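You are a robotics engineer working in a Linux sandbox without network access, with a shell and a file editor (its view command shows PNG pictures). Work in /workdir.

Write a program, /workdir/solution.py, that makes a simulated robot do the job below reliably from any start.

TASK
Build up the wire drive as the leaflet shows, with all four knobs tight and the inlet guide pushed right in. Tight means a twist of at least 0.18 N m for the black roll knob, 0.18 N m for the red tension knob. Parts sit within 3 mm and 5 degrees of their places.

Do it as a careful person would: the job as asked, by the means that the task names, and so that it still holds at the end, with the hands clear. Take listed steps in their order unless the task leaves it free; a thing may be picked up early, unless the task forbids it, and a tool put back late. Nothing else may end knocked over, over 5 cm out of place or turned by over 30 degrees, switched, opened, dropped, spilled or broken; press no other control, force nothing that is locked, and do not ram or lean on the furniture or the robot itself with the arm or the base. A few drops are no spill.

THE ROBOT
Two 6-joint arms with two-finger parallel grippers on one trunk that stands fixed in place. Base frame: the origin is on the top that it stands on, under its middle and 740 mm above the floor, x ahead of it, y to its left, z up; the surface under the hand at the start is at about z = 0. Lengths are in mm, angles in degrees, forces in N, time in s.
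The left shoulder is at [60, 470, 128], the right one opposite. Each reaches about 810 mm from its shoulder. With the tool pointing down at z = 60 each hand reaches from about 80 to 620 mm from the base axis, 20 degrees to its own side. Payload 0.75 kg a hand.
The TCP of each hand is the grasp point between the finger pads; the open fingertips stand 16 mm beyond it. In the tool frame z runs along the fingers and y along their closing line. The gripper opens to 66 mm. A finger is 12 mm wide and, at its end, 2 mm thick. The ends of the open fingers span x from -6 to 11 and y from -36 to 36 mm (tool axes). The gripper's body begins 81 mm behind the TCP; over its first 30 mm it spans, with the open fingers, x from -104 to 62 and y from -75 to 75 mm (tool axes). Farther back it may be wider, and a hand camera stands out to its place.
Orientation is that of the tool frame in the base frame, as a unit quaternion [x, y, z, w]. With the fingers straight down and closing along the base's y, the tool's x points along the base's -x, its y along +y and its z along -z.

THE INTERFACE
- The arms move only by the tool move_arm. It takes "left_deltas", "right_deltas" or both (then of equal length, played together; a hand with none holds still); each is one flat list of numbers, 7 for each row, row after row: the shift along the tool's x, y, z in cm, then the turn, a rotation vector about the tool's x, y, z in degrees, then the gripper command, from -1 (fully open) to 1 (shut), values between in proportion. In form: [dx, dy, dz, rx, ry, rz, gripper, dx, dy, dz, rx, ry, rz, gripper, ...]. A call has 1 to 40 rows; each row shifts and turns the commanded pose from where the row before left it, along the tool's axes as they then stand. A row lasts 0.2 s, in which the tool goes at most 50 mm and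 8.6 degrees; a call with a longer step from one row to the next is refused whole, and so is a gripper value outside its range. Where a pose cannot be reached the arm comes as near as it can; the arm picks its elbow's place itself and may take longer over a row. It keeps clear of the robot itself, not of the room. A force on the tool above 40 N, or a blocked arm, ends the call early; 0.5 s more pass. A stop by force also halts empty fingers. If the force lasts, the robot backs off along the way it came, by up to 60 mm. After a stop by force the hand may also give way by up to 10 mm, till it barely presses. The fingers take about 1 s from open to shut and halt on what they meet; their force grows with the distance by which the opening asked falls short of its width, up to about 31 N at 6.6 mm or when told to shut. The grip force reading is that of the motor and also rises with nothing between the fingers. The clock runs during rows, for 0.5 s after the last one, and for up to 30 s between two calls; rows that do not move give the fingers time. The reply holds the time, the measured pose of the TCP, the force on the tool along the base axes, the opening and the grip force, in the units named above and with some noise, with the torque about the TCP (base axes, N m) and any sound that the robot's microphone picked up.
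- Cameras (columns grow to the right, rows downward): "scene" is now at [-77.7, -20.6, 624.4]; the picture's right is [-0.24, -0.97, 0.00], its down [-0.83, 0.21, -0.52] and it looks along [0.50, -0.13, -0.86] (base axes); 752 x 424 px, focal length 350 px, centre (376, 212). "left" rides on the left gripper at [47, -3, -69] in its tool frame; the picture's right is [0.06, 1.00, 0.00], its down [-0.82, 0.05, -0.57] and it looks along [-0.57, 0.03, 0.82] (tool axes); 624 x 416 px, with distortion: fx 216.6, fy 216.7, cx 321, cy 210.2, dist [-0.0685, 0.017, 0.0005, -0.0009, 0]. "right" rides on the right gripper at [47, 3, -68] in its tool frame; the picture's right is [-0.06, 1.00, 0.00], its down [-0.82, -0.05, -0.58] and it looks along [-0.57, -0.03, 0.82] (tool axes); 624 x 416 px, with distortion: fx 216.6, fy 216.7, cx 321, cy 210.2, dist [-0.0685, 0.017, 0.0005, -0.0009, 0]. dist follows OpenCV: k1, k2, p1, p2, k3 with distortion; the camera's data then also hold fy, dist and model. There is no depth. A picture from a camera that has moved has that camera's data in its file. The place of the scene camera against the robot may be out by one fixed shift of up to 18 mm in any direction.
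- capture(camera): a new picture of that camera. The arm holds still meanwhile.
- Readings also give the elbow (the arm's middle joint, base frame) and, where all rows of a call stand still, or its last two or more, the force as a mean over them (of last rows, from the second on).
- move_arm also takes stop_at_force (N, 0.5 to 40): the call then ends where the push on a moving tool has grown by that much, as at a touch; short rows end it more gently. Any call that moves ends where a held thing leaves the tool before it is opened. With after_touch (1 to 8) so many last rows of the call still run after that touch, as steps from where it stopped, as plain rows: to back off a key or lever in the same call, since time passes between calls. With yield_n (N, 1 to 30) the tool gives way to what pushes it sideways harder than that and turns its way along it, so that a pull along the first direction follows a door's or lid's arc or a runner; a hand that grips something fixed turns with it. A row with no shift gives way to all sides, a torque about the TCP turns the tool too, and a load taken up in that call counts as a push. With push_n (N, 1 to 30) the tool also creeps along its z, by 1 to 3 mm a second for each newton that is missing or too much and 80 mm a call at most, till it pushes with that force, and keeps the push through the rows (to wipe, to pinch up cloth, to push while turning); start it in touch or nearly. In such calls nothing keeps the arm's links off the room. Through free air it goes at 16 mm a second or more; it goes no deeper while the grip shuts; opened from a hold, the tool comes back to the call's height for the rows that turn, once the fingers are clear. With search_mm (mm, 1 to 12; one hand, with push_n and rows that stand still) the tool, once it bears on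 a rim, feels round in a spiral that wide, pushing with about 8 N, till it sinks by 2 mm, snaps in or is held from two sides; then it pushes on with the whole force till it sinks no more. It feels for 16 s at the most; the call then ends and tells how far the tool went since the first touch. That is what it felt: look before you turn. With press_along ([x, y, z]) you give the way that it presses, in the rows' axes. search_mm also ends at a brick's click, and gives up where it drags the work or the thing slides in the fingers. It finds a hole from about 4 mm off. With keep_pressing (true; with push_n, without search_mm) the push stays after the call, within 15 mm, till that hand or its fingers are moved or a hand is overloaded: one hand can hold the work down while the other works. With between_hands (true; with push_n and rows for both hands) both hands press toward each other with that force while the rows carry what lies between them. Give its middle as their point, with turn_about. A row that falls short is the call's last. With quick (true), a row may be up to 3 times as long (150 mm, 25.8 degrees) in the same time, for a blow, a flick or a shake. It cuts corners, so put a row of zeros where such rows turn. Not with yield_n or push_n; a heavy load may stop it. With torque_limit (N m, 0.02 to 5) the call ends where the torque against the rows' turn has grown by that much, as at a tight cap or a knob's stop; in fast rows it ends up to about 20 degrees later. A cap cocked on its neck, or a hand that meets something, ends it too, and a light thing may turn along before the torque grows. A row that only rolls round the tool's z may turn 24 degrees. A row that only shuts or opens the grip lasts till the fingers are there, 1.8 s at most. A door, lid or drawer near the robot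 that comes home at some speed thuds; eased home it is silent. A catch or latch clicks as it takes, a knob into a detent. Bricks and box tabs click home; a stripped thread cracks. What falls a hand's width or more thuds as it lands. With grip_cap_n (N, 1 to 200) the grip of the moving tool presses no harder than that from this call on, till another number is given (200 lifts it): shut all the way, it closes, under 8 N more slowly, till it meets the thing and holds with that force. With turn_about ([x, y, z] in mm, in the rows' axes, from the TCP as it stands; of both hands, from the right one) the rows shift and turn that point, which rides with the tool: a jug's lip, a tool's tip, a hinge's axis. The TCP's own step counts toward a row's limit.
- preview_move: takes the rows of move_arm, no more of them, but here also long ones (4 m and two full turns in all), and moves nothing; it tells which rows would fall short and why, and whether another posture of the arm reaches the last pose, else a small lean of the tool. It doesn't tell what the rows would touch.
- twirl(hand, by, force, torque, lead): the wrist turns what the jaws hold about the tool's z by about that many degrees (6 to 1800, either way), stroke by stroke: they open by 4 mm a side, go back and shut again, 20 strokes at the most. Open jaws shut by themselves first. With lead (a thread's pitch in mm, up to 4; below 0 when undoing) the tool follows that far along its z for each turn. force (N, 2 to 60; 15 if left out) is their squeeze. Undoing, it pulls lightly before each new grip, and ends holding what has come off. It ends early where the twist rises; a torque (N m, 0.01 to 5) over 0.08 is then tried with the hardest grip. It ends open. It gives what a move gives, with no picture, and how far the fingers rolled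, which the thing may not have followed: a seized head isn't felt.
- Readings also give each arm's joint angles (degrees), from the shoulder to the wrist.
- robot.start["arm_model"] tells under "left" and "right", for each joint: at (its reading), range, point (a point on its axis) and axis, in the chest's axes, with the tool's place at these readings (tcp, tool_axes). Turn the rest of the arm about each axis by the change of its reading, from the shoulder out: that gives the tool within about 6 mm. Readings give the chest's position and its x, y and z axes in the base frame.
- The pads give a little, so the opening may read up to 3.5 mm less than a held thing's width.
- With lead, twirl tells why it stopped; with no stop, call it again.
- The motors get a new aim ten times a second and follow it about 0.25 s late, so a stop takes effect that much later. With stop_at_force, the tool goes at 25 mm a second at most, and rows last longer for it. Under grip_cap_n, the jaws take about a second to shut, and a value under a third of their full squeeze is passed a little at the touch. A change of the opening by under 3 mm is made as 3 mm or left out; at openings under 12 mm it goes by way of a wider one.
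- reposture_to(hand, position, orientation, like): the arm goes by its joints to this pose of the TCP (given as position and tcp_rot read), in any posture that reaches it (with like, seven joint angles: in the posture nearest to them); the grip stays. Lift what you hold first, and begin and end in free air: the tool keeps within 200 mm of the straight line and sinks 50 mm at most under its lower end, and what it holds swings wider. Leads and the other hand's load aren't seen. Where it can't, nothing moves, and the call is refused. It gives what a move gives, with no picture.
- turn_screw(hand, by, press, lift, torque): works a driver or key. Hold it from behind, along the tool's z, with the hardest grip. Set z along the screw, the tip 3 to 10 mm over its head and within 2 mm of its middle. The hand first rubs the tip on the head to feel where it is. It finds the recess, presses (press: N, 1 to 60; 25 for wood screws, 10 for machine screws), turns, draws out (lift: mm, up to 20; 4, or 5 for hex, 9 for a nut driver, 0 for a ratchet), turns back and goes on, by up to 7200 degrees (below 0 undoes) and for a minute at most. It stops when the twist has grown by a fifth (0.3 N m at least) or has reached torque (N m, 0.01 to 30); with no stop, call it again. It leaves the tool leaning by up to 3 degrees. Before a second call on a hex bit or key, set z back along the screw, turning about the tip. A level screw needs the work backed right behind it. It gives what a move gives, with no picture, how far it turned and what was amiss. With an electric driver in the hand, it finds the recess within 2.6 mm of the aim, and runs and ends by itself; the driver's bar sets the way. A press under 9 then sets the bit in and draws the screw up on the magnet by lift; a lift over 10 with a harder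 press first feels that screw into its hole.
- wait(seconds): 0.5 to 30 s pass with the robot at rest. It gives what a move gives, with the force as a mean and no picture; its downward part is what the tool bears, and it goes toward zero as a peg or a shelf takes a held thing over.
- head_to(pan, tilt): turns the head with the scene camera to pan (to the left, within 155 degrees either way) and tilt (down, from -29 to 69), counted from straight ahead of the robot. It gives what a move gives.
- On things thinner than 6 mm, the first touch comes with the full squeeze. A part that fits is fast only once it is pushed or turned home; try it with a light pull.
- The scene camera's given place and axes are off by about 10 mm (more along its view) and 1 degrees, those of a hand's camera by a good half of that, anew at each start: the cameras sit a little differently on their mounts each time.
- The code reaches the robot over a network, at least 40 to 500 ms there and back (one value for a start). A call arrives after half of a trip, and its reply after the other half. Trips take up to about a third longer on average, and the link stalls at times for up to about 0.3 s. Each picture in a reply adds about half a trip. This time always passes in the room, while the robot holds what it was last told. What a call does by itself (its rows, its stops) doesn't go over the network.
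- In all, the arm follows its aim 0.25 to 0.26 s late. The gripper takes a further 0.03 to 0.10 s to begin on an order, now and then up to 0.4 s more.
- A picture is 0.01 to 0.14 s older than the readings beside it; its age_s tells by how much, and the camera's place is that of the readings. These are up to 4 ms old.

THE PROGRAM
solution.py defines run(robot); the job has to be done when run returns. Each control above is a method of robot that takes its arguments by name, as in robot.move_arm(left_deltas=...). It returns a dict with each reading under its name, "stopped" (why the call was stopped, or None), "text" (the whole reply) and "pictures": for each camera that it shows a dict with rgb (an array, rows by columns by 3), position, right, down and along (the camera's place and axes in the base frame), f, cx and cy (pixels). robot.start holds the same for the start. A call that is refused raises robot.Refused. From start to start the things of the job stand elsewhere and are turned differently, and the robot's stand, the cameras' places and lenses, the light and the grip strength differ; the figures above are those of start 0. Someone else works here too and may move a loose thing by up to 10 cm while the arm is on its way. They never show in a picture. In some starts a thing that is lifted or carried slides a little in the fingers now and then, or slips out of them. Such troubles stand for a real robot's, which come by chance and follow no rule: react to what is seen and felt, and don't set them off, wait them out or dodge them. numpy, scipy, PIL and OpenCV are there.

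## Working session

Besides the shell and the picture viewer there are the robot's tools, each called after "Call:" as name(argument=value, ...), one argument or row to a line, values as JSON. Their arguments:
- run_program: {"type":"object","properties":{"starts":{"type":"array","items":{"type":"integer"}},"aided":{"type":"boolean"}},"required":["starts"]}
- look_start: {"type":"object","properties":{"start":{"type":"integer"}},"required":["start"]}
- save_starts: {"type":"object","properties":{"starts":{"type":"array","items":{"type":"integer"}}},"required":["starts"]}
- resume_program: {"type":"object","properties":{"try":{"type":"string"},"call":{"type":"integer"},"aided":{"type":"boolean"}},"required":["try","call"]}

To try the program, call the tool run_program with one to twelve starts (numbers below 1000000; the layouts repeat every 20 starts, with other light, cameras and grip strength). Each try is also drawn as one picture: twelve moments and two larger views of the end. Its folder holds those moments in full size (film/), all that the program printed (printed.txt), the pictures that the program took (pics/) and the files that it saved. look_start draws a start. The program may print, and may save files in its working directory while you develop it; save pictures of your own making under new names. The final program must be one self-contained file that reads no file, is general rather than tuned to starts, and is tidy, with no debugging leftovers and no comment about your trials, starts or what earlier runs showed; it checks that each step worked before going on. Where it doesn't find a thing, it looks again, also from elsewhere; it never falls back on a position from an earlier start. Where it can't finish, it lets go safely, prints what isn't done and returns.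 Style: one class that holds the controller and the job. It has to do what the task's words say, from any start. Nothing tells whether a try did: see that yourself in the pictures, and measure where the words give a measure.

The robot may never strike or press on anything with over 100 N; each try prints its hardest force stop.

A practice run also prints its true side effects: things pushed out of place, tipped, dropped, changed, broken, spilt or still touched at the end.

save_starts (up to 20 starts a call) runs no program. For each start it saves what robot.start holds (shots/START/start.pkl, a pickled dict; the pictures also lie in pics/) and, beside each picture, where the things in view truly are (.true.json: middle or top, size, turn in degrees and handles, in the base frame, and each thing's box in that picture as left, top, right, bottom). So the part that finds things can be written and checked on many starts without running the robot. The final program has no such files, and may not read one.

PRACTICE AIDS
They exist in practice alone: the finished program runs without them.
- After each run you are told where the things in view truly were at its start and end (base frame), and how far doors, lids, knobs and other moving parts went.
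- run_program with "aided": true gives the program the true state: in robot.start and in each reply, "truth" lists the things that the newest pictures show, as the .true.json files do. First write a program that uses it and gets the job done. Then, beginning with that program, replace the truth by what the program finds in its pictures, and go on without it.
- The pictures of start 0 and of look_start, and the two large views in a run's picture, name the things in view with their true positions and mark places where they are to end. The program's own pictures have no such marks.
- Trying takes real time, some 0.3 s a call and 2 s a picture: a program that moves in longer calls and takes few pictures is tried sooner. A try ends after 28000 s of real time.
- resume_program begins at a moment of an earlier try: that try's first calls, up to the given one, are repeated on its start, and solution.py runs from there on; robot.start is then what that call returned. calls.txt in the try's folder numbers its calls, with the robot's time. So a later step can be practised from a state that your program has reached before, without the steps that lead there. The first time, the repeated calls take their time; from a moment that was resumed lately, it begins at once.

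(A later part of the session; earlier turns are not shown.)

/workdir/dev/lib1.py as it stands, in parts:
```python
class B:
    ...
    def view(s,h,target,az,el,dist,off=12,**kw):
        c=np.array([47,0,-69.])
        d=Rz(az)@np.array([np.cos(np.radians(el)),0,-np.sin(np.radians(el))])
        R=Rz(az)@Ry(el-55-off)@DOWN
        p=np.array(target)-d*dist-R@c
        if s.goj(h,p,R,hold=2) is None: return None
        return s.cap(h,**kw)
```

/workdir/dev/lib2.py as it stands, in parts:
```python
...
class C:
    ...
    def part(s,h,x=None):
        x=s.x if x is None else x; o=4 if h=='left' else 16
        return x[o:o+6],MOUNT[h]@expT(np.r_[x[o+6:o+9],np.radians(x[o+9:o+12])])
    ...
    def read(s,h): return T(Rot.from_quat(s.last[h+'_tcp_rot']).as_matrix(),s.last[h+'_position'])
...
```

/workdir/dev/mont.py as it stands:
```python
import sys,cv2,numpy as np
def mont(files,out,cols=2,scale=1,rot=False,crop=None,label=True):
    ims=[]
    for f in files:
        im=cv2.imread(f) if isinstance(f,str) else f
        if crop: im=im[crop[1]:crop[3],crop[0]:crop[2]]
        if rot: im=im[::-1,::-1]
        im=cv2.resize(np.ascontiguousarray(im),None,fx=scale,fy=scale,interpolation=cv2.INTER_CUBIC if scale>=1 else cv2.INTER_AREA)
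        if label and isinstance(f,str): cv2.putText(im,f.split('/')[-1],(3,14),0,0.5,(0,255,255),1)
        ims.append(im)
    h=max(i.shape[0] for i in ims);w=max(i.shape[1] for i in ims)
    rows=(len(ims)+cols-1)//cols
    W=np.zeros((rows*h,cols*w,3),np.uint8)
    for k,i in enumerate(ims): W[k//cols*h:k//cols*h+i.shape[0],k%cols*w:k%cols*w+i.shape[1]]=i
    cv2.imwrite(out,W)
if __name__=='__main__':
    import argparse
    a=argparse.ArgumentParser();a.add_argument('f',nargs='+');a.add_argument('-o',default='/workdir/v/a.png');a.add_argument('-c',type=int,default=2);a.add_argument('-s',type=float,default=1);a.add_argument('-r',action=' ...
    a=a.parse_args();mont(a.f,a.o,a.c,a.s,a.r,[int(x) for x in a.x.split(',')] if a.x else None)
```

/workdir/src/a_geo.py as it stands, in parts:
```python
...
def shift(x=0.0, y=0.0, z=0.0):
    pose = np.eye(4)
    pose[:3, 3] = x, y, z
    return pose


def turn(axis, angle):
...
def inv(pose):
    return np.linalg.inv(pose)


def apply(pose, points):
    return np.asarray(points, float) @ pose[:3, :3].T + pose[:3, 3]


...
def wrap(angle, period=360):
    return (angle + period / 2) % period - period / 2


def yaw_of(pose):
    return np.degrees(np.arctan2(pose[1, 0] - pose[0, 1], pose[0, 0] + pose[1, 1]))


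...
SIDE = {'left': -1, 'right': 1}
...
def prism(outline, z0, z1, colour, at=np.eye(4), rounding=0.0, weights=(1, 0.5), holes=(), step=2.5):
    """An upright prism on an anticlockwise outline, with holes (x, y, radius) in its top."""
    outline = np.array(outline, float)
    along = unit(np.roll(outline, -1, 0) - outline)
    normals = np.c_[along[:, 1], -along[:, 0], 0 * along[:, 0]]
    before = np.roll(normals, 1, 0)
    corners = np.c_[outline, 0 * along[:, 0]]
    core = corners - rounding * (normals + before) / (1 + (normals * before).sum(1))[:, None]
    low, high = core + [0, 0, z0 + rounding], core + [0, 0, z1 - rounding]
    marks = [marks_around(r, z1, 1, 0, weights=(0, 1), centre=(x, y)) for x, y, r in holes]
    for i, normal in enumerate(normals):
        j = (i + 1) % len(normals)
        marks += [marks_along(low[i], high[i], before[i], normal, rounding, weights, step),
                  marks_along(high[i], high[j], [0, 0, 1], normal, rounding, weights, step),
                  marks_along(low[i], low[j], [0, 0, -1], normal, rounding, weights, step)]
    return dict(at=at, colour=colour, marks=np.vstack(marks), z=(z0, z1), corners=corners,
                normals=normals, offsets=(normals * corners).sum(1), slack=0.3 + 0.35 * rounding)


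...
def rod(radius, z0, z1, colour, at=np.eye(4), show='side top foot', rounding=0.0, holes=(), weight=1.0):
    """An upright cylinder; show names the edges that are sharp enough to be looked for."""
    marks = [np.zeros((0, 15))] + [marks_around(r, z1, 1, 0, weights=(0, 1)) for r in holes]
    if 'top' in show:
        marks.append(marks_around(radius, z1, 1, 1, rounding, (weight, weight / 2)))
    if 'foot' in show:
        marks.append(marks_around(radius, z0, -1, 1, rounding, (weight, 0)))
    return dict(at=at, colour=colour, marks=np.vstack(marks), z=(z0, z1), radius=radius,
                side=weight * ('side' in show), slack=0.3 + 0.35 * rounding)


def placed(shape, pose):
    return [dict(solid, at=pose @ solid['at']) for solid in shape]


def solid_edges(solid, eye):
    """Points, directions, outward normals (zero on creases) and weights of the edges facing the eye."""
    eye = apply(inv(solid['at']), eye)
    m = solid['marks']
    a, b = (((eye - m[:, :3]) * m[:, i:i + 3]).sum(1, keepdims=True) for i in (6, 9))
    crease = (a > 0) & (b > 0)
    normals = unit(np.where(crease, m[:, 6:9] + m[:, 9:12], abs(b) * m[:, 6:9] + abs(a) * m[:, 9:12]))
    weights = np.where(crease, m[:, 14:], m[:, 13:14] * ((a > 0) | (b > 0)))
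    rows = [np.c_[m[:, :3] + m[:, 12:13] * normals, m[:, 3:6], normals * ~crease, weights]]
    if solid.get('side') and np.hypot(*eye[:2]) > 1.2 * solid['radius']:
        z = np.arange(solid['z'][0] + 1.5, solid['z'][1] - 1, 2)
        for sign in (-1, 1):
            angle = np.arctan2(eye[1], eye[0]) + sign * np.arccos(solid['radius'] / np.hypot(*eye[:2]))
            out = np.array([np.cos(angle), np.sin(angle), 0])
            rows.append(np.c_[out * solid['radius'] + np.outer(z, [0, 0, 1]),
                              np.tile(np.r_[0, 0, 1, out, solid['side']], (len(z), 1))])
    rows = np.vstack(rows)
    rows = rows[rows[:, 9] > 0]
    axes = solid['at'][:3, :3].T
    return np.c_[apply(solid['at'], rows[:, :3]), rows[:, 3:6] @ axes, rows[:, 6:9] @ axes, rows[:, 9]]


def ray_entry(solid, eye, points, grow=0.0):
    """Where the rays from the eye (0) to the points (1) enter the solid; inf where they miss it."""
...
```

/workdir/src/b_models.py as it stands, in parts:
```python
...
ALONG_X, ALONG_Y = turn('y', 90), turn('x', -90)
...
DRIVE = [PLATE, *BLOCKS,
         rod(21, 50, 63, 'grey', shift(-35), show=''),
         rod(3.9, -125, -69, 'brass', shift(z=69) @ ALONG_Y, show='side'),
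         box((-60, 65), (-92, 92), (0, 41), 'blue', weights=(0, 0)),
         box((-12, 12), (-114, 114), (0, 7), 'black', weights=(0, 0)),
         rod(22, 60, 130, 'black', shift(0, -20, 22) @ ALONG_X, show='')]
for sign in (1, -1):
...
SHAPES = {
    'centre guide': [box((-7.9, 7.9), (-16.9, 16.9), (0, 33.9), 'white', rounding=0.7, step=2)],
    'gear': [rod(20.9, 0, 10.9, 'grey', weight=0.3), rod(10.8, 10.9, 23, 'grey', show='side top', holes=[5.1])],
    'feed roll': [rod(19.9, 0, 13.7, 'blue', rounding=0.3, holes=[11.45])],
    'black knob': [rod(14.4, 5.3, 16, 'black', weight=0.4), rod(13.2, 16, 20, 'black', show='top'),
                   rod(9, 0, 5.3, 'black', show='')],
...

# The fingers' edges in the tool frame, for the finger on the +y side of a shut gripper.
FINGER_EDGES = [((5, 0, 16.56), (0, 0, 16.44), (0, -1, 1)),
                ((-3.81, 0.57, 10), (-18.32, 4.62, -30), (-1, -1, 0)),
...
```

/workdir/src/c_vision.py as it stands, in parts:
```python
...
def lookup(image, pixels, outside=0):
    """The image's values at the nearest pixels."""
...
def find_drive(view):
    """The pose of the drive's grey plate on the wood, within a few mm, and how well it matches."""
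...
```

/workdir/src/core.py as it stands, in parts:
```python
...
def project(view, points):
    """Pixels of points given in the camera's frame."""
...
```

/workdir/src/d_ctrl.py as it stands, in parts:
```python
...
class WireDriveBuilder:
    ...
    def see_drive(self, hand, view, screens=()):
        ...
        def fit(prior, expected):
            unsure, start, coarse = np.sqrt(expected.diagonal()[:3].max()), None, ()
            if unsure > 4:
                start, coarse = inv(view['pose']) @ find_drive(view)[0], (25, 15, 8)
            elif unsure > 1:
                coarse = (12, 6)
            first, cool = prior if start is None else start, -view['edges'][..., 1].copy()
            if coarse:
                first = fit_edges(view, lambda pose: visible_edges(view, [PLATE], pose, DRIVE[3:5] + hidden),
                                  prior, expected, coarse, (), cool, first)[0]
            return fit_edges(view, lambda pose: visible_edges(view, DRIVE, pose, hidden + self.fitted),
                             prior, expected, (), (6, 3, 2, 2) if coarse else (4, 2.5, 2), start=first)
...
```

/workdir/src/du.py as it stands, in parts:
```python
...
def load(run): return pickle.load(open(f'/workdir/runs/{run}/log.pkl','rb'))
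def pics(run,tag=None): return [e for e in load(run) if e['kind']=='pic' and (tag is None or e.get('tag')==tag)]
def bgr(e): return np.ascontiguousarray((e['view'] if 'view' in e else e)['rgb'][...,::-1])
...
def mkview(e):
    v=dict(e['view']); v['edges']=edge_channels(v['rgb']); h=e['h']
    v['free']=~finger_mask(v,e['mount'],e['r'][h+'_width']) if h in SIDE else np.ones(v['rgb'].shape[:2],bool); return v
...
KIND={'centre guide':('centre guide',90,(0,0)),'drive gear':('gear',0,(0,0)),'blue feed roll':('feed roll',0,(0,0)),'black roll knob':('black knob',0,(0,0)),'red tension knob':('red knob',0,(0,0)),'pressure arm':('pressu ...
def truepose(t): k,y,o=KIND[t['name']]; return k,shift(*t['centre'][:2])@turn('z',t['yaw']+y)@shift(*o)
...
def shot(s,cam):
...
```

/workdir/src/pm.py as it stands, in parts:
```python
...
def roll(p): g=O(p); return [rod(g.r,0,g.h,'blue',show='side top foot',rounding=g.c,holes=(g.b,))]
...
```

```bash
cd /workdir/src; cat du.py e3.py col.py; cat ../shots/0/pics/*scene*.true.json | head -c 5000
```

```text
import sys,pickle,json,glob; sys.path.insert(0,'/workdir/src'); sys.path.append('/workdir/dev')
exec(''.join(open('/workdir/src/'+f).read() for f in ('a_geo.py','b_models.py','c_vision.py','d_ctrl.py')))
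from mont import mont
np.set_printoptions(precision=2, suppress=True, linewidth=200)
def load(run): return pickle.load(open(f'/workdir/runs/{run}/log.pkl','rb'))
def pics(run,tag=None): return [e for e in load(run) if e['kind']=='pic' and (tag is None or e.get('tag')==tag)]
def bgr(e): return np.ascontiguousarray((e['view'] if 'view' in e else e)['rgb'][...,::-1])
def rd(r,h):
    M=shift(*r[h+'_position']); M[:3,:3]=Rotation.from_quat(r[h+'_tcp_rot']).as_matrix(); return M
def mkview(e):
    v=dict(e['view']); v['edges']=edge_channels(v['rgb']); h=e['h']
    v['free']=~finger_mask(v,e['mount'],e['r'][h+'_width']) if h in SIDE else np.ones(v['rgb'].shape[:2],bool); return v
def draw(v,items,centre=None,half=60,sc=3.5,gam=.7):
    im=cv2.resize((255*(v['rgb'][...,::-1]/255.)**gam).astype(np.uint8),None,fx=sc,fy=sc,interpolation=cv2.INTER_CUBIC)
    for pts,col in items:
        for p in project(v,pts): cv2.circle(im,tuple(np.round(((p+.5)*sc-.5)*16).astype(int)),18,col,-1,cv2.LINE_AA,4)
    if centre is not None:
        u=project(v,centre); im=cv2.getRectSubPix(im,(int(2*half*sc),)*2,tuple(map(float,u*sc)))
    return np.ascontiguousarray(im[::-1,::-1])
def joint(build,par,free,views,Ms,priors,S,schedule,prior=2.0):
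    """refine model parameters and poses; the edges' motion per parameter is found by nearest marks"""
    from scipy.spatial import cKDTree
    par=dict(par); p0=dict(par); Si=np.linalg.inv(S)
    for rng in schedule:
        shape=build(par); n=len(free); N=n+6*len(Ms); obs=[]
        alt=[build(dict(par,**{k:par[k]+0.004})) for k in free]
        for v,M in zip(views,Ms):
            rows=visible_edges(v,shape,M); eye=inv(M)[:3,3]; P=rows[:,:3]; dX=[]
            for a in alt:
                Q=np.vstack([solid_edges(s,eye) for s in a])[:,:3]; d,i=cKDTree(Q).query(P); dX.append((Q[i]-P)/0.004*(d<0.02)[:,None])
            px=project(v,apply(M,P)); al=unit(project(v,apply(M,P+.1*rows[:,3:6]))-px); nr=al[:,::-1]*[-1,1]
            off,g=find_edges(v['edges'],px,nr,rng,False); obs.append((P,np.array(dX),px+nr*off[:,None],nr,rows[:,9]*np.minimum(g/12,1)))
        dp=np.zeros(n)
        for it in range(4):
            H=np.zeros((N,N)); g=np.zeros(N); R=[]
            for j,(v,(P,dX,uv,nr,w0)) in enumerate(zip(views,obs)):
                M=Ms[j]; X=P+np.tensordot(dp,dX,1); f=lambda M,X:((project(v,apply(M,X))-uv)*nr).sum(1); r=f(M,X); R.append(r[w0>0])
                J=np.array([(f(M,X+.01*d)-r)/.01 for d in dX]+[(f(M@twist(d),X)-r)/.01 for d in np.eye(6)*.01]).T
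                s=max(.5,rng*.45); w=w0/(1+(r/s)**2)/(1.5*s)**2; ix=np.r_[np.arange(n),n+6*j+np.arange(6)]
                H[np.ix_(ix,ix)]+=J.T@(J*w[:,None]); g[ix]+=J.T@(w*r); ix=ix[n:]; H[np.ix_(ix,ix)]+=Si; g[ix]+=Si@untwist(inv(priors[j])@M)
            H[np.arange(n),np.arange(n)]+=1/prior**2; g[:n]+=(dp+[par[k]-p0[k] for k in free])/prior**2
            d=-np.linalg.solve(H,g); dp+=d[:n]
            for j in range(len(Ms)): Ms[j]=Ms[j]@twist(d[n+6*j:n+6*j+6])
        for k,x in zip(free,dp): par[k]+=x
    R=np.concatenate(R); print('inl',(np.abs(R)<0.7).mean().round(3),'med',np.median(np.abs(R)).round(3),{k:round(float(v),2) for k,v in par.items()})
    return par,Ms
KIND={'centre guide':('centre guide',90,(0,0)),'drive gear':('gear',0,(0,0)),'blue feed roll':('feed roll',0,(0,0)),'black roll knob':('black knob',0,(0,0)),'red tension knob':('red knob',0,(0,0)),'pressure arm':('pressure arm',90,(15,0)),'inlet guide':('inlet guide',-90,(0,5.5))}
def truepose(t): k,y,o=KIND[t['name']]; return k,shift(*t['centre'][:2])@turn('z',t['yaw']+y)@shift(*o)
def rays(v,px):
    K=np.array([[v['f'],0,v['cx']],[0,v.get('fy',v['f']),v['cy']],[0,0,1]]); u=cv2.undistortPoints(np.asarray(px,float)[:,None],K,np.array(v.get('dist',np.zeros(5)),float))[:,0]; return np.c_[u,np.ones(len(u))]
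def shot(s,cam):
    from scipy.optimize import least_squares
    d=pickle.load(open(f'/workdir/shots/{s}/start.pkl','rb')); v=dict(d['pictures'][cam]); C=shift(*v['position']); C[:3,:3]=Rotation.from_matrix(np.transpose([v['right'],v['down'],v['along']])).as_matrix()
    th=[t for t in json.load(open(f'/workdir/shots/{s}/pics/000_{cam}.true.json'))['things'] if t['name'] in KIND]; H,W=v['rgb'].shape[:2]
    th=[t for t in th if t['box'][0]>3 and t['box'][1]>3 and t['box'][2]<W-3 and t['box'][3]<H-3]; v['nominal']=C
    if len(th)<4: return None,None
    pts=[np.vstack([apply(truepose(t)[1]@so['at'],so['marks'][:,:3]) for so in SHAPES[truepose(t)[0]]]) for t in th]
    def res(y):
        A=inv(C@twist(y)); r=[]
        for t,p in zip(th,pts): u=project(v,apply(A,p)); r+=list((u.min(0)+u.max(0))/2-(np.add(t['box'][:2],t['box'][2:])/2-.5))
        return np.r_[r,y/([15]*3+[3]*3)]
    r=least_squares(res,np.zeros(6),loss='soft_l1'); v['pose']=C@twist(r.x); v['edges']=edge_channels(v['rgb'])
    v['free']=np.ones((H,W),bool) if cam=='scene' else ~finger_mask(v,CAMERA_MOUNT[cam]@shift(z=5),62); v['res']=np.median(abs(r.fun[:-6]))
    return v,th
def experiment(b):
    b.begin(); th = {}
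    for t in b.things(''): th.setdefault(t['name'], []).append(t)
    for h, names in (('right', ('pressure arm', 'black roll knob', 'red tension knob')), ('left', ('drive gear', 'blue feed roll', 'centre guide', 'inlet guide'))):
        b.tag = 'cal'; b.calibrate(h); b.park(h)
        for n in names:
            t = min(th[n], key=lambda t: np.hypot(*(np.array(t['centre']) - shoulder(h))[:2] - 0) + (0 if n != 'black roll knob' else 0)); p = np.array(t['centre'], float); b.tag = n
            away = np.degrees(np.arctan2(*(p - shoulder(h))[1::-1])); top = t['foot_top_z'][1]
            for hd, pitch, z in ((0, 0, 45), (70, 0, 30), (-70, 0, 30), (140, 10, 30), (0, -25, 22), (-60, -25, 22), (60, -25, 22), (-120, 20, 30)):
                M = shift(p[0], p[1], top) @ turn('z', away + hd) @ turn('y', pitch) @ shift(0, 0, z + 16) @ DOWN
                up = shift(0, 0, 70) @ M
                if b.solve(h, up, 3) is None or not b.robot_allows(h, b.path(h, up, 25, False)): continue
                body = apply(M, [[x, y, zz] for x, zz in ((80, -50), (-104, -81), (0, -50)) for y in (-75, 0, 75)])
                if gap_to(placed(DRIVE, b.drive()), body).min() < 25: continue
                b.move(h, up, straight=False); b.move(h, M, 15, hold=2); b.look(h); b.log[-1]['thing'] = t; b.move(h, up)
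        b.park(h)
    lf = th['wire drive leaflet'][0]['centre']; b.tag = 'leaf'; h = 'right'
    for z, dx in ((200, 45), (130, 0), (60, -45)):
        for dy in (-130, 0, 130):
            M = b.viewpoint([lf[0] + dx, lf[1] + dy, z], 0, 42, 165)
            if b.solve(h, M, 3) is not None and b.robot_allows(h, b.path(h, M, 25, False)):
                b.move(h, M, straight=False, hold=2); b.look(h)
    b.park(h); b.tag = 'grip'
    for hd in (0, 90, 180):
        b.move('left', shift(230, 160, 170) @ turn('z', -hd) @ DOWN, straight=False)
        b.move(h, b.viewpoint([230, 160, 250], 90, 10, 330), straight=False, hold=2); b.look(h); b.log[-1]['other'] = b.tool('left')
from du import *
S={}; WM=[]
def add(v,th):
    xs,ys=np.meshgrid(np.arange(100,520,6.),np.arange(-380,380,6.)); px=project(v,apply(inv(v['pose']),np.c_[xs.ravel(),ys.ravel(),0*xs.ravel()])); ok=lookup(v['free'],px)
    if ok.sum()<200: return
    L=np.log(cv2.GaussianBlur(v['rgb'].astype(np.float32),(0,0),.7)+6); F=np.dstack([L[...,0]-L[...,2],L[...,1]-(L[...,0]+L[...,2])/2,L.mean(2)]); w=lookup(F,px)[ok]
    w0=np.median(w[w[:,0]>np.percentile(w[:,0],40)],0); w0=np.median(w[abs(w[:,0]-w0[0])<.2],0); WM.append(w0); F=F-w0; S.setdefault('table',[]).append((w-w0)[::20])
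    for t in th:
        k,P=truepose(t); sh=placed(SHAPES[k],inv(v['pose'])@P); b=t['box']; u,vv=np.meshgrid(np.arange(b[0]-4,b[2]+4).clip(0,F.shape[1]-1),np.arange(b[1]-4,b[3]+4).clip(0,F.shape[0]-1)); R=rays(v,np.c_[u.ravel(),vv.ravel()])
        D=np.array([ray_entry(so,np.zeros(3),R) for so in sh]); col=np.where(np.isfinite(D.min(0)),np.array([so['colour'] for so in sh])[D.argmin(0)],'').reshape(u.shape)
        for c in set(col.ravel()):
            m=(cv2.erode((col==c).astype(np.uint8),np.ones((3,3)))>0)&v['free'][vv,u]; x=F[vv,u][m]
            if len(x): S.setdefault(c or 'around',[]).append(x[np.random.randint(len(x),size=30)])
for s in range(60):
    for cam in ('scene','left','right'):
        v,th=shot(s,cam)
        if v is not None and v['res']<1: add(v,th)
S={k:np.vstack(x) for k,x in S.items()}; pickle.dump(S,open('/tmp/col.pkl','wb')); WM=np.array(WM); print(len(WM),np.percentile(WM,[0,5,50,95,100],axis=0).T)
for k,x in S.items(): print(k,len(x),*np.percentile(x,[5,25,50,75,95],axis=0).T)
ims=[]
for k,x in S.items():
    im=np.full((480,440,3),255,np.uint8)
    for i,(a,sc) in enumerate(((1,250),(2,80))):
        o=120+240*i; cv2.line(im,(0,o),(440,o),(200,200,200)); cv2.line(im,(240,0),(240,480),(200,200,200))
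        for p in x[:5000]: im[int(np.clip(o-p[a]*sc*(.6 if a==1 else .8),o-119,o+119)),int(np.clip(240+p[0]*120,0,439))]=0
    cv2.putText(im,k,(5,15),0,.6,(0,0,255)); ims.append(im)
mont(ims,'/workdir/v/a.png',cols=4)
{"time_s": 0.0, "things": [{"name": "centre guide", "centre": [194.0, 51.0, 17.0], "size": [34.0, 16.0, 34.0], "yaw": -174.0, "tilt": 0, "foot_top_z": [0.0, 34.0], "box": [297, 252, 312, 277]}, {"name": "inlet guide", "centre": [227.0, 163.0, 8.0], "size": [16.0, 18.0, 47.0], "yaw": 127.0, "tilt": 90, "foot_top_z": [0.0, 16.0], "box": [231, 254, 255, 275]}, {"name": "drive gear", "centre": [297.0, 121.0, 12.0], "size": [43.0, 43.0, 23.0], "yaw": 83.0, "tilt": 0, "foot_top_z": [0.0, 23.0], "box": [253, 218, 276, 239]}, {"name": "blue feed roll", "centre": [435.0, -188.0, 7.0], "size": [40.0, 40.0, 14.0], "yaw": 120.0, "tilt": 0, "foot_top_z": [0.0, 14.0], "box": [385, 141, 402, 158]}, {"name": "pressure arm", "centre": [340.0, -267.0, 14.0], "size": [68.0, 54.0, 28.0], "yaw": 73.0, "tilt": 0, "foot_top_z": [0.0, 28.0], "box": [424, 160, 457, 187]}, {"name": "drive gear", "centre": [402.0, 235.0, 12.0], "size": [43.0, 43.0, 23.0], "yaw": -21.0, "tilt": 0, "foot_top_z": [0.0, 23.0], "box": [195, 188, 217, 207]}, {"name": "blue feed roll", "centre": [448.0, -11.0, 7.0], "size": [40.0, 40.0, 14.0], "yaw": 177.0, "tilt": 0, "foot_top_z": [0.0, 14.0], "box": [308, 151, 326, 168]}, {"name": "pressure arm", "centre": [431.0, -351.0, 14.0], "size": [68.0, 54.0, 28.0], "yaw": -103.0, "tilt": 0, "foot_top_z": [0.0, 28.0], "box": [444, 125, 476, 147]}, {"name": "black roll knob", "centre": [175.0, -125.0, 10.0], "size": [30.0, 30.0, 20.0], "yaw": -13.0, "tilt": 0, "foot_top_z": [0.0, 20.0], "box": [390, 246, 406, 263]}, {"name": "red tension knob", "centre": [257.0, -285.0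, 14.0], "size": [27.0, 27.0, 28.0], "yaw": -173.0, "tilt": 0, "foot_top_z": [0.0, 28.0], "box": [454, 194, 468, 210]}, {"name": "black roll knob", "centre": [331.0, -354.0, 10.0], "size": [30.0, 30.0, 20.0], "yaw": -91.0, "tilt": 0, "foot_top_z": [0.0, 20.0], "box": [470, 162, 485, 176]}, {"name": "red tension knob", "centre": [136.0, -279.0, 14.0], "size": [27.0, 27.0, 28.0], "yaw": -172.0, "tilt": 0, "foot_top_z": [0.0, 28.0], "box": [473, 245, 490, 263]}, {"name": "wire drive leaflet", "centre": [603.0, -126.0, 133.0], "size": [420.0, 193.0, 265.0], "yaw": -89.0, "tilt": 0, "foot_top_z": [0.0, 265.0], "box": [259, 0, 443, 150]}]}
```

View /workdir/start0/pics/000_scene.png

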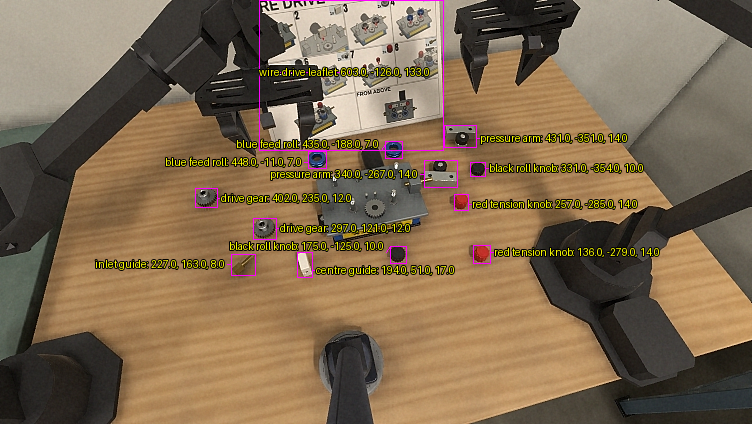

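```bash
cd /workdir/src; sed -i "s/if t\['name'\] in KIND\]; H,W/if t['name'] in KIND and 'box' in t]; H,W/" du.py; sed -i 's/DRIVE\[3:5\]/BLOCKS/' d_ctrl.py; rm -f ../v/a.png; time python col.py; cat ../dev/mont.py; ls ../runs/009_start10; sed 's/ *$//' ../runs/009_start10/printed.txt | tail -30 | cut -c1-220
```

```text
162 [[0.31 0.5  0.6  0.71 0.78]
 [0.02 0.05 0.07 0.09 0.11]
 [4.38 4.53 4.71 4.91 4.99]]
table 51412 [-0.61 -0.08 -0.01  0.02  0.05] [-0.05 -0.02 -0.    0.    0.01] [-0.6  -0.15 -0.02  0.06  0.16]
around 40260 [-0.11 -0.03 -0.01  0.02  0.06] [-0.03 -0.01 -0.    0.    0.01] [-0.46 -0.21 -0.11 -0.03  0.08]
white 2760 [-0.52 -0.5  -0.48 -0.41 -0.3 ] [-0.06 -0.05 -0.04 -0.04 -0.03] [-0.05  0.32  0.57  0.61  0.66]
brass 3390 [-0.01  0.16  0.22  0.34  0.56] [0.07 0.12 0.14 0.16 0.2 ] [-0.84 -0.55 -0.39 -0.22  0.12]
grey 6660 [-0.56 -0.53 -0.5  -0.44 -0.19] [-0.06 -0.05 -0.04 -0.03 -0.01] [-0.98 -0.45 -0.28 -0.14  0.07]
blue 6780 [-1.7  -1.57 -1.43 -1.1  -0.25] [-0.16 -0.13 -0.1  -0.07 -0.03] [-1.38 -0.78 -0.53 -0.42 -0.26]
black 13620 [-0.53 -0.48 -0.41 -0.26 -0.03] [-0.07 -0.05 -0.04 -0.02  0.01] [-1.59 -1.23 -1.11 -1.02 -0.8 ]
light 6180 [-0.55 -0.52 -0.5  -0.38 -0.26] [-0.05 -0.04 -0.03 -0.02 -0.01] [-0.53 -0.23  0.01  0.13  0.2 ]
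red 6000 [0.67 0.81 0.87 0.94 1.09] [-0.65 -0.62 -0.58 -0.52 -0.38] [-1.02 -0.72 -0.57 -0.51 -0.4 ]
import sys,cv2,numpy as np
def mont(files,out,cols=2,scale=1,rot=False,crop=None,label=True):
    ims=[]
    for f in files:
        im=cv2.imread(f) if isinstance(f,str) else f
        if crop: im=im[crop[1]:crop[3],crop[0]:crop[2]]
        if rot: im=im[::-1,::-1]
        im=cv2.resize(np.ascontiguousarray(im),None,fx=scale,fy=scale,interpolation=cv2.INTER_CUBIC if scale>=1 else cv2.INTER_AREA)
        if label and isinstance(f,str): cv2.putText(im,f.split('/')[-1],(3,14),0,0.5,(0,255,255),1)
        ims.append(im)
    h=max(i.shape[0] for i in ims);w=max(i.shape[1] for i in ims)
    rows=(len(ims)+cols-1)//cols
    W=np.zeros((rows*h,cols*w,3),np.uint8)
    for k,i in enumerate(ims): W[k//cols*h:k//cols*h+i.shape[0],k%cols*w:k%cols*w+i.shape[1]]=i
    cv2.imwrite(out,W)
if __name__=='__main__':
    import argparse
    a=argparse.ArgumentParser();a.add_argument('f',nargs='+');a.add_argument('-o',default='/workdir/v/a.png');a.add_argument('-c',type=int,default=2);a.add_argument('-s',type=float,default=1);a.add_argument('-r',action='store_true');a.add_argument('-x',default=None)
    a=a.parse_args();mont(a.f,a.o,a.c,a.s,a.r,[int(x) for x in a.x.split(',')] if a.x else None)
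calls.txt
film
film.png
log.pkl
pics
printed.txt
solution.py
fingers right 0.99 [ 7.64 -0.66  5.3   0.14 -0.28 -0.02]
fingers right 0.91 [ 7.7  -0.64  5.09  0.11 -0.32 -0.06]
  #3 drive right 0.76 innov [-12.29  10.1   -1.18   1.68  -0.84   1.15] W [285.3   47.94  -0.05   0.44]
  #4 drive right 0.85 innov [ 0.98  1.22  1.08  0.04 -0.57 -0.25] W [284.34  47.61  -0.1   -1.05]
  #5 drive right 0.82 innov [ 0.23  1.22  0.93 -0.03 -0.24  0.06] W [285.11  48.68  -0.12  -0.56]
  #6 drive right 0.86 innov [-0.24  0.19  0.45 -0.11 -0.09 -0.03] W [285.56  48.62  -0.07  -0.48]
  #7 drive right 0.90 innov [ 0.41  0.39 -0.01  0.02 -0.1   0.01] W [285.42  48.53  -0.07  -0.31]
  #8 drive right 0.72 innov [ 0.12  0.7   0.12  0.08 -0.07 -0.01] W [286.04  48.36  -0.05  -0.53]
  #9 drive right 0.81 innov [ 1.76 -0.56 -0.22 -0.04  0.04 -0.16] W [285.3   49.46  -0.97  -0.5 ]
    [move_arm t=73.3] ["right hand out of reach, approached as far as the arm can: row 1 (row 1: the arm would meet the robot's body; short by 5.0 mm and 1.0 degrees)"]
fingers left 0.99 [ 5.08 -6.43 -2.28  0.4   0.56  0.21]
fingers left 1.00 [ 5.33 -6.3  -2.25  0.47  0.41  0.36]
  #28 drive left 0.83 innov [ 9.25 -7.96  0.54 -0.72 -1.6  -1.17] W [286.38  48.99  -0.98  -0.62]
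  #29 drive left 0.78 innov [ 0.64 -0.02  0.14  0.13 -0.13  0.02] W [285.91  49.2   -1.04  -0.56]
  #30 drive left 0.84 innov [-0.34 -0.17  0.17 -0.04 -0.19  0.12] W [285.48  49.25  -0.96  -0.44]
  #31 drive left 0.81 innov [-0.39  0.38  0.17  0.01  0.03  0.09] W [284.82  49.49  -0.93  -0.34]
  #32 drive left 0.89 innov [-0.25 -0.22  0.12  0.01 -0.03  0.01] W [285.05  49.38  -0.87  -0.37]
  #33 drive left 0.93 innov [ 0.27  0.58  0.24 -0.01  0.   -0.03] W [284.98  49.38  -0.96  -0.33]
  #34 drive left 0.81 innov [ 0.12  0.09 -0.02  0.08  0.01 -0.01] W [284.98  49.34  -0.88  -0.32]
  #35 drive left 0.86 innov [ 0.63 -0.29 -0.03  0.16 -0.06  0.09] W [284.75  49.36  -1.11  -0.21]
    [move_arm t=491.2] ["left hand out of reach, approached as far as the arm can: row 7 (row 7: the arm would meet the robot's body; short by 5.0 mm and 0.0 degrees)"]
    [move_arm t=505.9] ["left hand out of reach, approached as far as the arm can: row 7 (row 7: the arm would meet the robot's body; short by 4.0 mm and 0.0 degrees)"]
    [move_arm t=524.2] ["left hand out of reach, approached as far as the arm can: row 8 (row 8: the arm would meet the robot's body; short by 6.0 mm and 0.0 degrees)"]
    [move_arm t=538.0] ["left hand out of reach, approached as far as the arm can: row 6 (row 6: the arm would meet the robot's body; short by 4.0 mm and 0.0 degrees)"]
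    [move_arm t=549.4] ["left hand out of reach, approached as far as the arm can: row 3 (row 3: the arm would meet the robot's body; short by 3.0 mm and 0.0 degrees)"]
END
real	0m9.567s
user	0m9.570s
sys	0m0.144s
```

```bash
cd /workdir/src; python - <<'E'
s=open('a_geo.py').read()
s=s.replace("""    return dict(at=at, colour=colour, marks=np.vstack(marks), z=(z0, z1), corners=corners,
                normals=normals, offsets=(normals * corners).sum(1), slack=0.3 + 0.35 * rounding)
""","""    rim = np.linspace(corners, np.roll(corners, -1, 0), 4, endpoint=False).reshape(-1, 3)
    return dict(at=at, colour=colour, marks=np.vstack(marks), z=(z0, z1), corners=corners, rim=rim,
                normals=normals, offsets=(normals * corners).sum(1), slack=0.3 + 0.35 * rounding)
""")
s=s.replace("""    return dict(at=at, colour=colour, marks=np.vstack(marks), z=(z0, z1), radius=radius,
                side=weight * ('side' in show), slack=0.3 + 0.35 * rounding)
""","""    rim = np.array([turn('z', angle)[:3, 0] * radius for angle in range(0, 360, 30)])
    return dict(at=at, colour=colour, marks=np.vstack(marks), z=(z0, z1), radius=radius, rim=rim,
                side=weight * ('side' in show), slack=0.3 + 0.35 * rounding)
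""")
s=s.replace("""def solid_edges(""","""def hull(shape):
    \"\"\"Points on the upper and lower rims of the shape's solids.\"\"\"
    return np.vstack([apply(solid['at'], solid['rim'] + [0, 0, z]) for solid in shape for z in solid['z']])


def solid_edges(""")
open('a_geo.py','w').write(s)
E
cat > t.py <<'E'
from du import *
E=[e for e in pics('009_start10','cal') if 'drive' in e]
ims=[]
for e in [E[i] for i in (1,2,4,8,9,11)]:
    v=mkview(e); M=inv(e['cam'])@e['drive']; im=cv2.resize((255*(bgr(e)/255.)**.6).astype(np.uint8),None,fx=2.5,fy=2.5,interpolation=cv2.INTER_CUBIC)
    for so in DRIVE[5:8]:
        p=project(v,apply(M,hull([so]))); cv2.polylines(im,[cv2.convexHull(((p+.5)*2.5).astype(np.int32))],True,(0,255,0),1)
    c=project(v,apply(M,[0,0,40]))*2.5; ims.append(cv2.getRectSubPix(im,(700,600),tuple(map(float,c)))[::-1,::-1])
mont(ims,'/workdir/v/a.png',cols=3,scale=.9)
for run in ('009_start10','009_start13'):
  for h in SIDE:
    out=[]
    for e in pics(run):
        if e['h']!=h: continue
        L=np.log(e['view']['rgb'][::4,::4]+6.).reshape(-1,3); F=np.c_[L[:,0]-L[:,2],L[:,1]-(L[:,0]+L[:,2])/2,L.mean(1)]; w=F[(F[:,0]>.35)&(F[:,0]<.9)]
        out.append(np.median(w,0))
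    print(run,h,np.percentile(out,[0,10,50,90,100],axis=0).T.tolist().__repr__()[:0],*np.percentile(out,[0,10,50,90,100],axis=0).T)
E
rm -f ../v/a.png; python t.py
```

```text
009_start10 left  [0.49 0.53 0.55 0.56 0.57] [0.07 0.07 0.07 0.08 0.08] [4.71 4.73 4.81 4.88 4.92]
009_start10 right  [0.48 0.49 0.54 0.56 0.56] [0.07 0.07 0.08 0.08 0.08] [4.56 4.68 4.74 4.8  4.88]
009_start13 left  [0.55 0.58 0.6  0.64 0.65] [0.06 0.06 0.07 0.08 0.08] [4.65 4.68 4.77 4.87 4.93]
009_start13 right  [0.51 0.52 0.57 0.6  0.61] [0.05 0.05 0.06 0.07 0.07] [4.63 4.74 4.85 4.97 5.  ]
```

View /workdir/v/a.png

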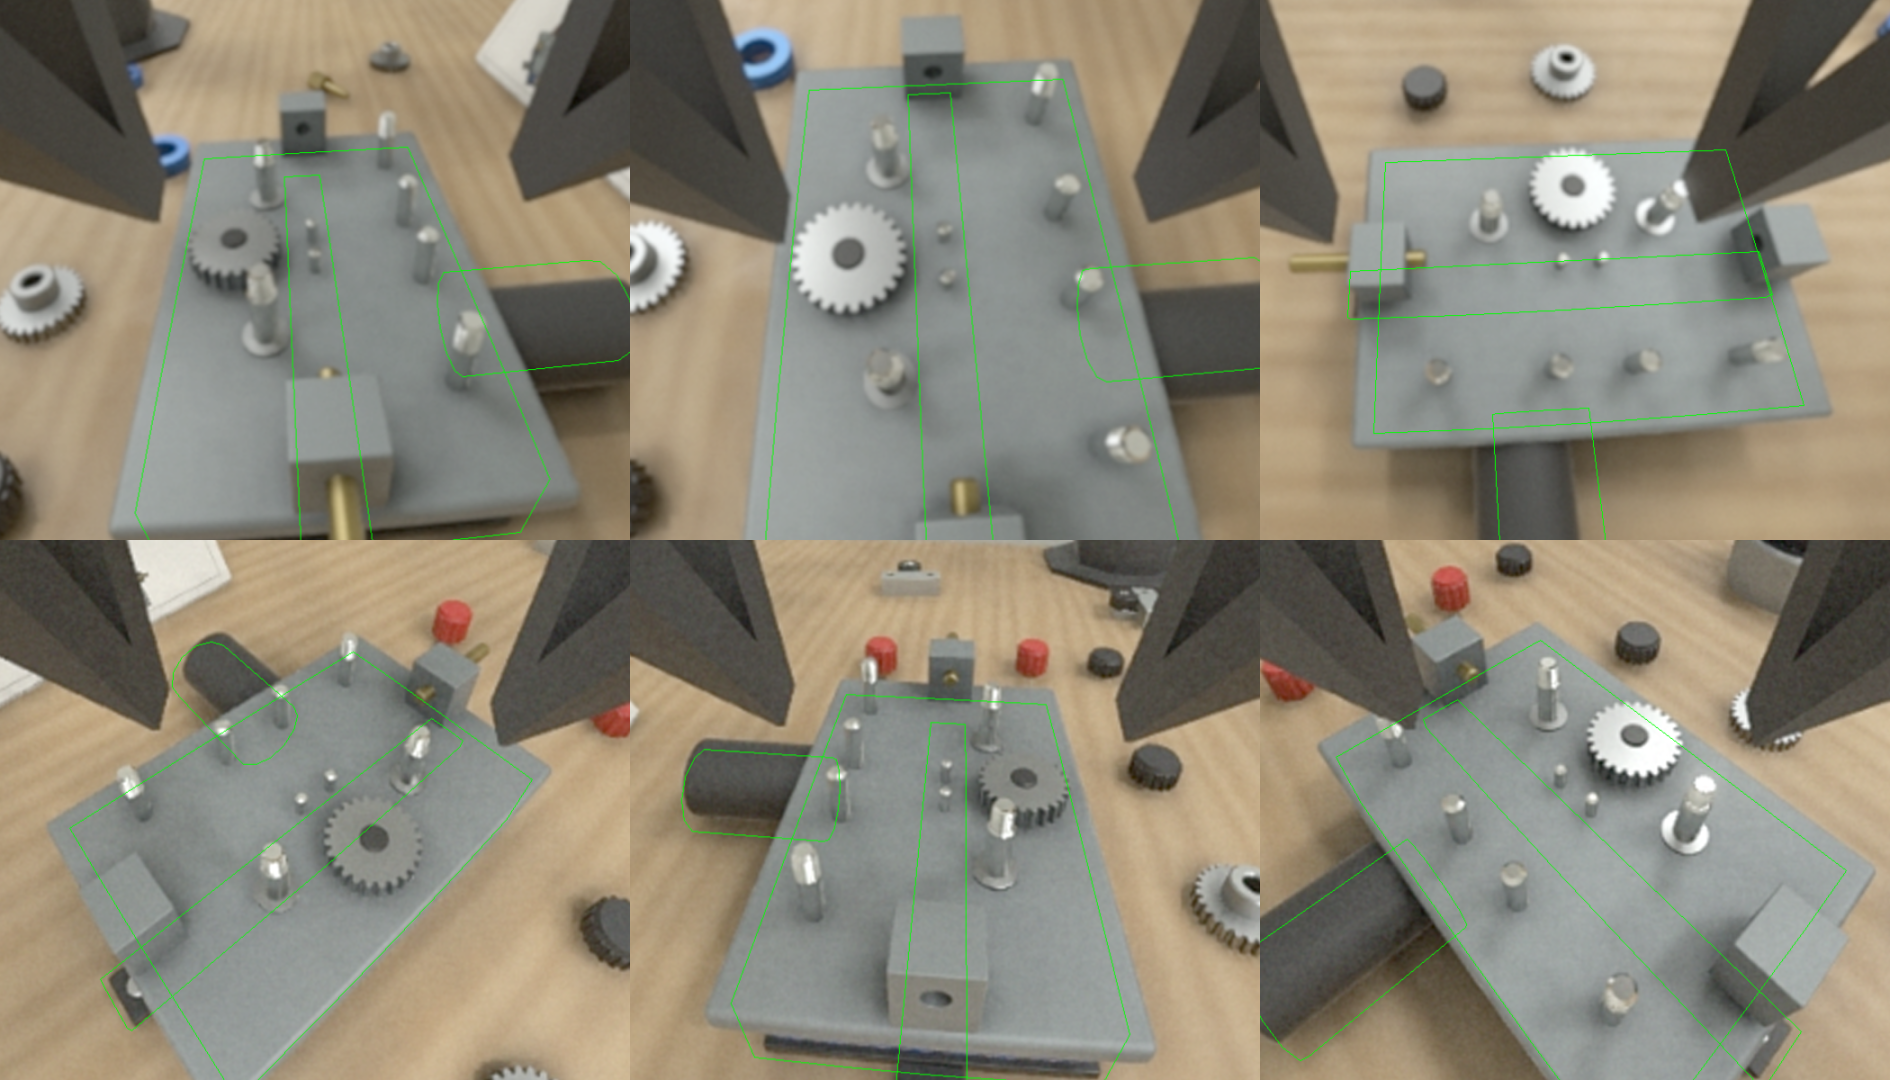

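```bash
cd /workdir/src; python - <<'E'
s=open('b_models.py').read()
s=s.replace("rod(22, 60, 130, 'black', shift(0, -20, 22) @ ALONG_X, show='')","rod(23, 60, 131, 'black', shift(0, -20, 24) @ ALONG_X, show='')")
s=s.replace("'gear': [rod(20.9, 0, 10.9, 'grey', weight=0.3), rod(10.8, 10.9, 23, 'grey', show='side top', holes=[5.1])],","'gear': [rod(20.9, 0, 10.9, 'steel', weight=0.3), rod(10.8, 10.9, 23, 'steel', show='side top', holes=[5.1])],")
open('b_models.py','w').write(s)
s=open('c_vision.py').read()
s+='''

# Warmth, greenness and lightness of each material against the table's wood: the means, then the spreads.
MATERIALS = {'wood': (0, 0, -0.1, 0.1, 0.035, 0.5), 'white': (-0.47, -0.04, 0.45, 0.14, 0.06, 0.22),
             'light': (-0.48, -0.03, 0.05, 0.14, 0.06, 0.35), 'steel': (-0.48, -0.04, -0.1, 0.15, 0.06, 0.42),
             'black': (-0.4, -0.04, -1.2, 0.17, 0.06, 0.24), 'blue': (-1.4, -0.1, -0.5, 0.27, 0.08, 0.5),
             'red': (0.8, -0.55, -0.55, 0.3, 0.13, 0.45), 'brass': (0.25, 0.15, -0.35, 0.2, 0.055, 0.45)}


def tones(rgb):
    r, g, b = np.log(cv2.GaussianBlur(rgb.astype(np.float32), (0, 0), 0.7) + 6).transpose(2, 0, 1)
    return np.dstack([r - b, g - (r + b) / 2, (r + g + b) / 3])


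def table_grid(step, height=0):
    return np.stack(np.meshgrid(np.arange(30, 620, step), np.arange(-460, 460, step), [height],
                                indexing='ij'), -1)[:, :, 0].astype(float)


def wood_tone(view):
    """The colour of the table in this picture."""
    pixels = project(view, apply(inv(view['pose']), table_grid(6)[8:-16, 20:-20]))
    seen = lookup(tones(view['rgb']), pixels)[lookup(view['free'], pixels)]
    return np.median(seen[abs(seen[:, 0] - np.percentile(seen[:, 0], 75)) < 0.15], axis=0)


def likenesses(rgb, wood):
    """For each material, an image (0 to 1) of how much more each pixel is like it than like the wood."""
    tone = tones(rgb) - wood
    odds = {name: np.exp(-0.5 * (((tone - m[:3]) / m[3:]) ** 2).sum(2)) for name, m in MATERIALS.items()}
    return {name: (odd / (odd + (name != 'wood') * odds['wood'] + 0.05)).astype(np.float32)
            for name, odd in odds.items()}


def covered(view, shape, grow):
    """True where the shape, grown by some pixels, lies in the picture."""
    mask = np.zeros(view['free'].shape, np.uint8)
    for solid in shape:
        points = apply(inv(view['pose']), hull([solid]))
        if points[:, 2].max() > 20:
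            outline = cv2.convexHull(np.round(project(view, points)).astype(np.int32))
            cv2.fillPoly(mask, [outline], 1)
            cv2.polylines(mask, [outline], True, 1, 2 * grow + 1)
    return mask > 0


def template(shape, eye):
    """Points on the shape as the eye sees it, by material; those listed as wood lie just round it."""
    corners = hull(shape)
    centre = (corners.min(0) + corners.max(0)) / 2
    size = np.linalg.norm(corners - centre, axis=1).max() + 8
    plane = np.linalg.svd([centre - eye])[2][1:]
    aims = centre + np.mgrid[-1:1:30j, -1:1:30j].reshape(2, -1).T @ plane * size
    depths = np.array([[ray_entry(solid, eye, aims, grow) for solid in shape] for grow in (0, 1.5, 6)])
    inner, near, outer = depths.min(1)
    colours = np.array([solid['colour'] for solid in shape])[depths[0].argmin(0)]
    colours[np.isinf(inner)] = 'wood'
    keep = np.isfinite(inner) | np.isfinite(outer) & np.isinf(near)
    points = eye + (aims - eye)[keep] * np.where(np.isinf(inner), outer, inner)[keep, None]
    for solid in shape:
        if solid['colour'] == 'blue':
            hole = np.hypot(*apply(inv(solid['at']), points)[:, :2].T) < 0.62 * solid['radius']
            keep[keep], points = ~hole, points[~hole]
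    return {colour: points[colours[keep] == colour] for colour in set(colours[keep])}


def match(view, shape, moves):
    """How well (0 to 1) the colours bear out the shape after each of those shifts."""
    back = inv(view['pose'])
    found, seen, counts = np.zeros((3, 2, len(moves)))
    for colour, points in template(shape, view['pose'][:3, 3]).items():
        pixels = project(view, apply(back, points + moves[:, None]))
        free, ring = lookup(view['clear'], pixels), int(colour == 'wood')
        found[ring] += (lookup(view['like'][colour], pixels) * free).sum(1)
        seen[ring] += free.sum(1)
        counts[ring] += len(points)
    return np.prod((found + 0.6 * (counts - seen)) / np.maximum(counts, 1), axis=0) * (seen[0] > 0.45 * counts[0])


def best_match(view, kind, pose, reach, turns):
    """The pose near the given one, shifted along the table and turned, that best matches the colours."""
    score = 0.0
    for size, angles in ((reach, turns), (3, (0, -7, 7)), (1.5, (0, -3, 3))):
        moves = np.mgrid[-1:1:7j, -1:1:7j, 0:1].reshape(3, -1).T * size
        centre = shift(*hull(placed(SHAPES[kind], pose)).mean(0))
        poses = [centre @ turn('z', angle) @ inv(centre) @ pose for angle in angles[:len(turns)]]
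        scores = np.array([match(view, placed(SHAPES[kind], p), moves) for p in poses])
        i, j = np.unravel_index(scores.argmax(), scores.shape)
        pose, score = shift(*moves[j]) @ poses[i], scores[i, j]
        if score < 0.3:
            break
    return pose, score


def find_parts(view, kinds):
    """The kind, pose and score of each part of those kinds that stands on the table in this picture."""
    found = []
    for kind in kinds:
        shape = SHAPES[kind]
        centre = hull(shape).mean(0)
        grid = table_grid(3, centre[2])
        pixels = project(view, apply(inv(view['pose']), grid))
        near = np.linalg.norm(grid - view['pose'][:3, 3], axis=2) < 3.6 * grid_height(view)
        like = lookup(view['like'][shape[0]['colour']] * view['clear'], pixels) * near
        size = np.sqrt(np.prod(np.ptp(hull(shape), axis=0)[:2])) / 3
        blobs = cv2.GaussianBlur(like, (0, 0), 0.3 * size) - cv2.GaussianBlur(like, (0, 0), 0.9 * size)
        peaks = (blobs == cv2.dilate(blobs, np.ones((9, 9)))) & (blobs > 0.2)
        for x, y, _ in grid[peaks]:
            turns = range(0, PERIOD[kind], 20) or [0]
            found.append((kind, *best_match(view, kind, shift(x - centre[0], y - centre[1]), 12, turns)))
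    return [part for part in found if part[2] > 0.45]


def grid_height(view):
    return view['pose'][2, 3]
'''
open('c_vision.py','w').write(s)
s=open('b_models.py').read()
s=s.replace("\n# The fingers' edges","PERIOD = dict.fromkeys(SHAPES, 0) | {'centre guide': 180, 'pressure arm': 360, 'inlet guide': 360}\n\n# The fingers' edges")
open('b_models.py','w').write(s)
E
python --version
cat > t.py <<'E'
from du import *
import time
R={}; FP=[]
for s in range(0,40):
  for cam in ('scene','left','right'):
    v,th=shot(s,cam)
    if v is None or v['res']>1: continue
    th=[t for t in json.load(open(f'/workdir/shots/{s}/pics/000_{cam}.true.json'))['things'] if t['name'] in KIND]
    if cam=='scene':
        sv=v; D=find_drive(v)[0]
    t0=time.time(); v['like']=likenesses(v['rgb'],wood_tone(v)); v['clear']=v['free']&~covered(v,placed(DRIVE,D),3)
    F=find_parts(v,SHAPES); dt=time.time()-t0; used=set()
    for t in th:
        k,P=truepose(t); c=[(i,f) for i,f in enumerate(F) if f[0]==k and np.linalg.norm(f[1][:2,3]-P[:2,3])<15]
        if c:
            used|={i for i,f in c}; f=max((f for i,f in c),key=lambda f:f[2]); d=inv(P)@f[1]; R.setdefault((cam=='scene',k),[]).append((f[2],*(d[:2,3] if PERIOD[k] else (f[1]-P)[:2,3]),wrap(yaw_of(d),PERIOD[k]) if PERIOD[k] else 0))
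        else: R.setdefault((cam=='scene',k),[]).append((0,0,0,0))
    for i,f in enumerate(F):
        if i not in used:
            n=min(th,key=lambda t:np.hypot(*(t['centre'][:2]-f[1][:2,3]))); dd=np.hypot(*(n['centre'][:2]-f[1][:2,3])); own=max([g[2] for g in F if g[0]==KIND[n['name']][0] and np.hypot(*(n['centre'][:2]-g[1][:2,3]))<25]+[0])
            FP.append((s,cam,f[0],round(f[2],2),f[1][:2,3].round(),n['name'] if dd<40 else '',round(own,2)))
print(dt)
for k,x in sorted(R.items()):
    x=np.array(x); ok=x[:,0]>0; print(k,len(x),'found',ok.sum(),np.percentile(x[ok,0],[5,25,50]),'med',np.median(x[ok,1:],0),'p90',np.percentile(abs(x[ok,1:]-np.median(x[ok,1:],0)),90,axis=0))
print(len(FP))
import collections
print(collections.Counter((f[2],f[5]) for f in FP))
for f in FP:
    if not f[5] or f[3]>f[6]: print(f)
E
time python t.py 2>&1 | cut -c1-1500 | head -120
```

```text
Python 3.13.15
Traceback (most recent call last):
  File "/workdir/src/t.py", line 12, in <module>
    F=find_parts(v,SHAPES); dt=time.time()-t0; used=set()
  File "<string>", line 549, in find_parts
  File "<string>", line 526, in best_match
  File "<string>", line 513, in match
KeyError: np.str_('woo')
real	0m1.782s
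user	0m1.883s
sys	0m0.083s
```

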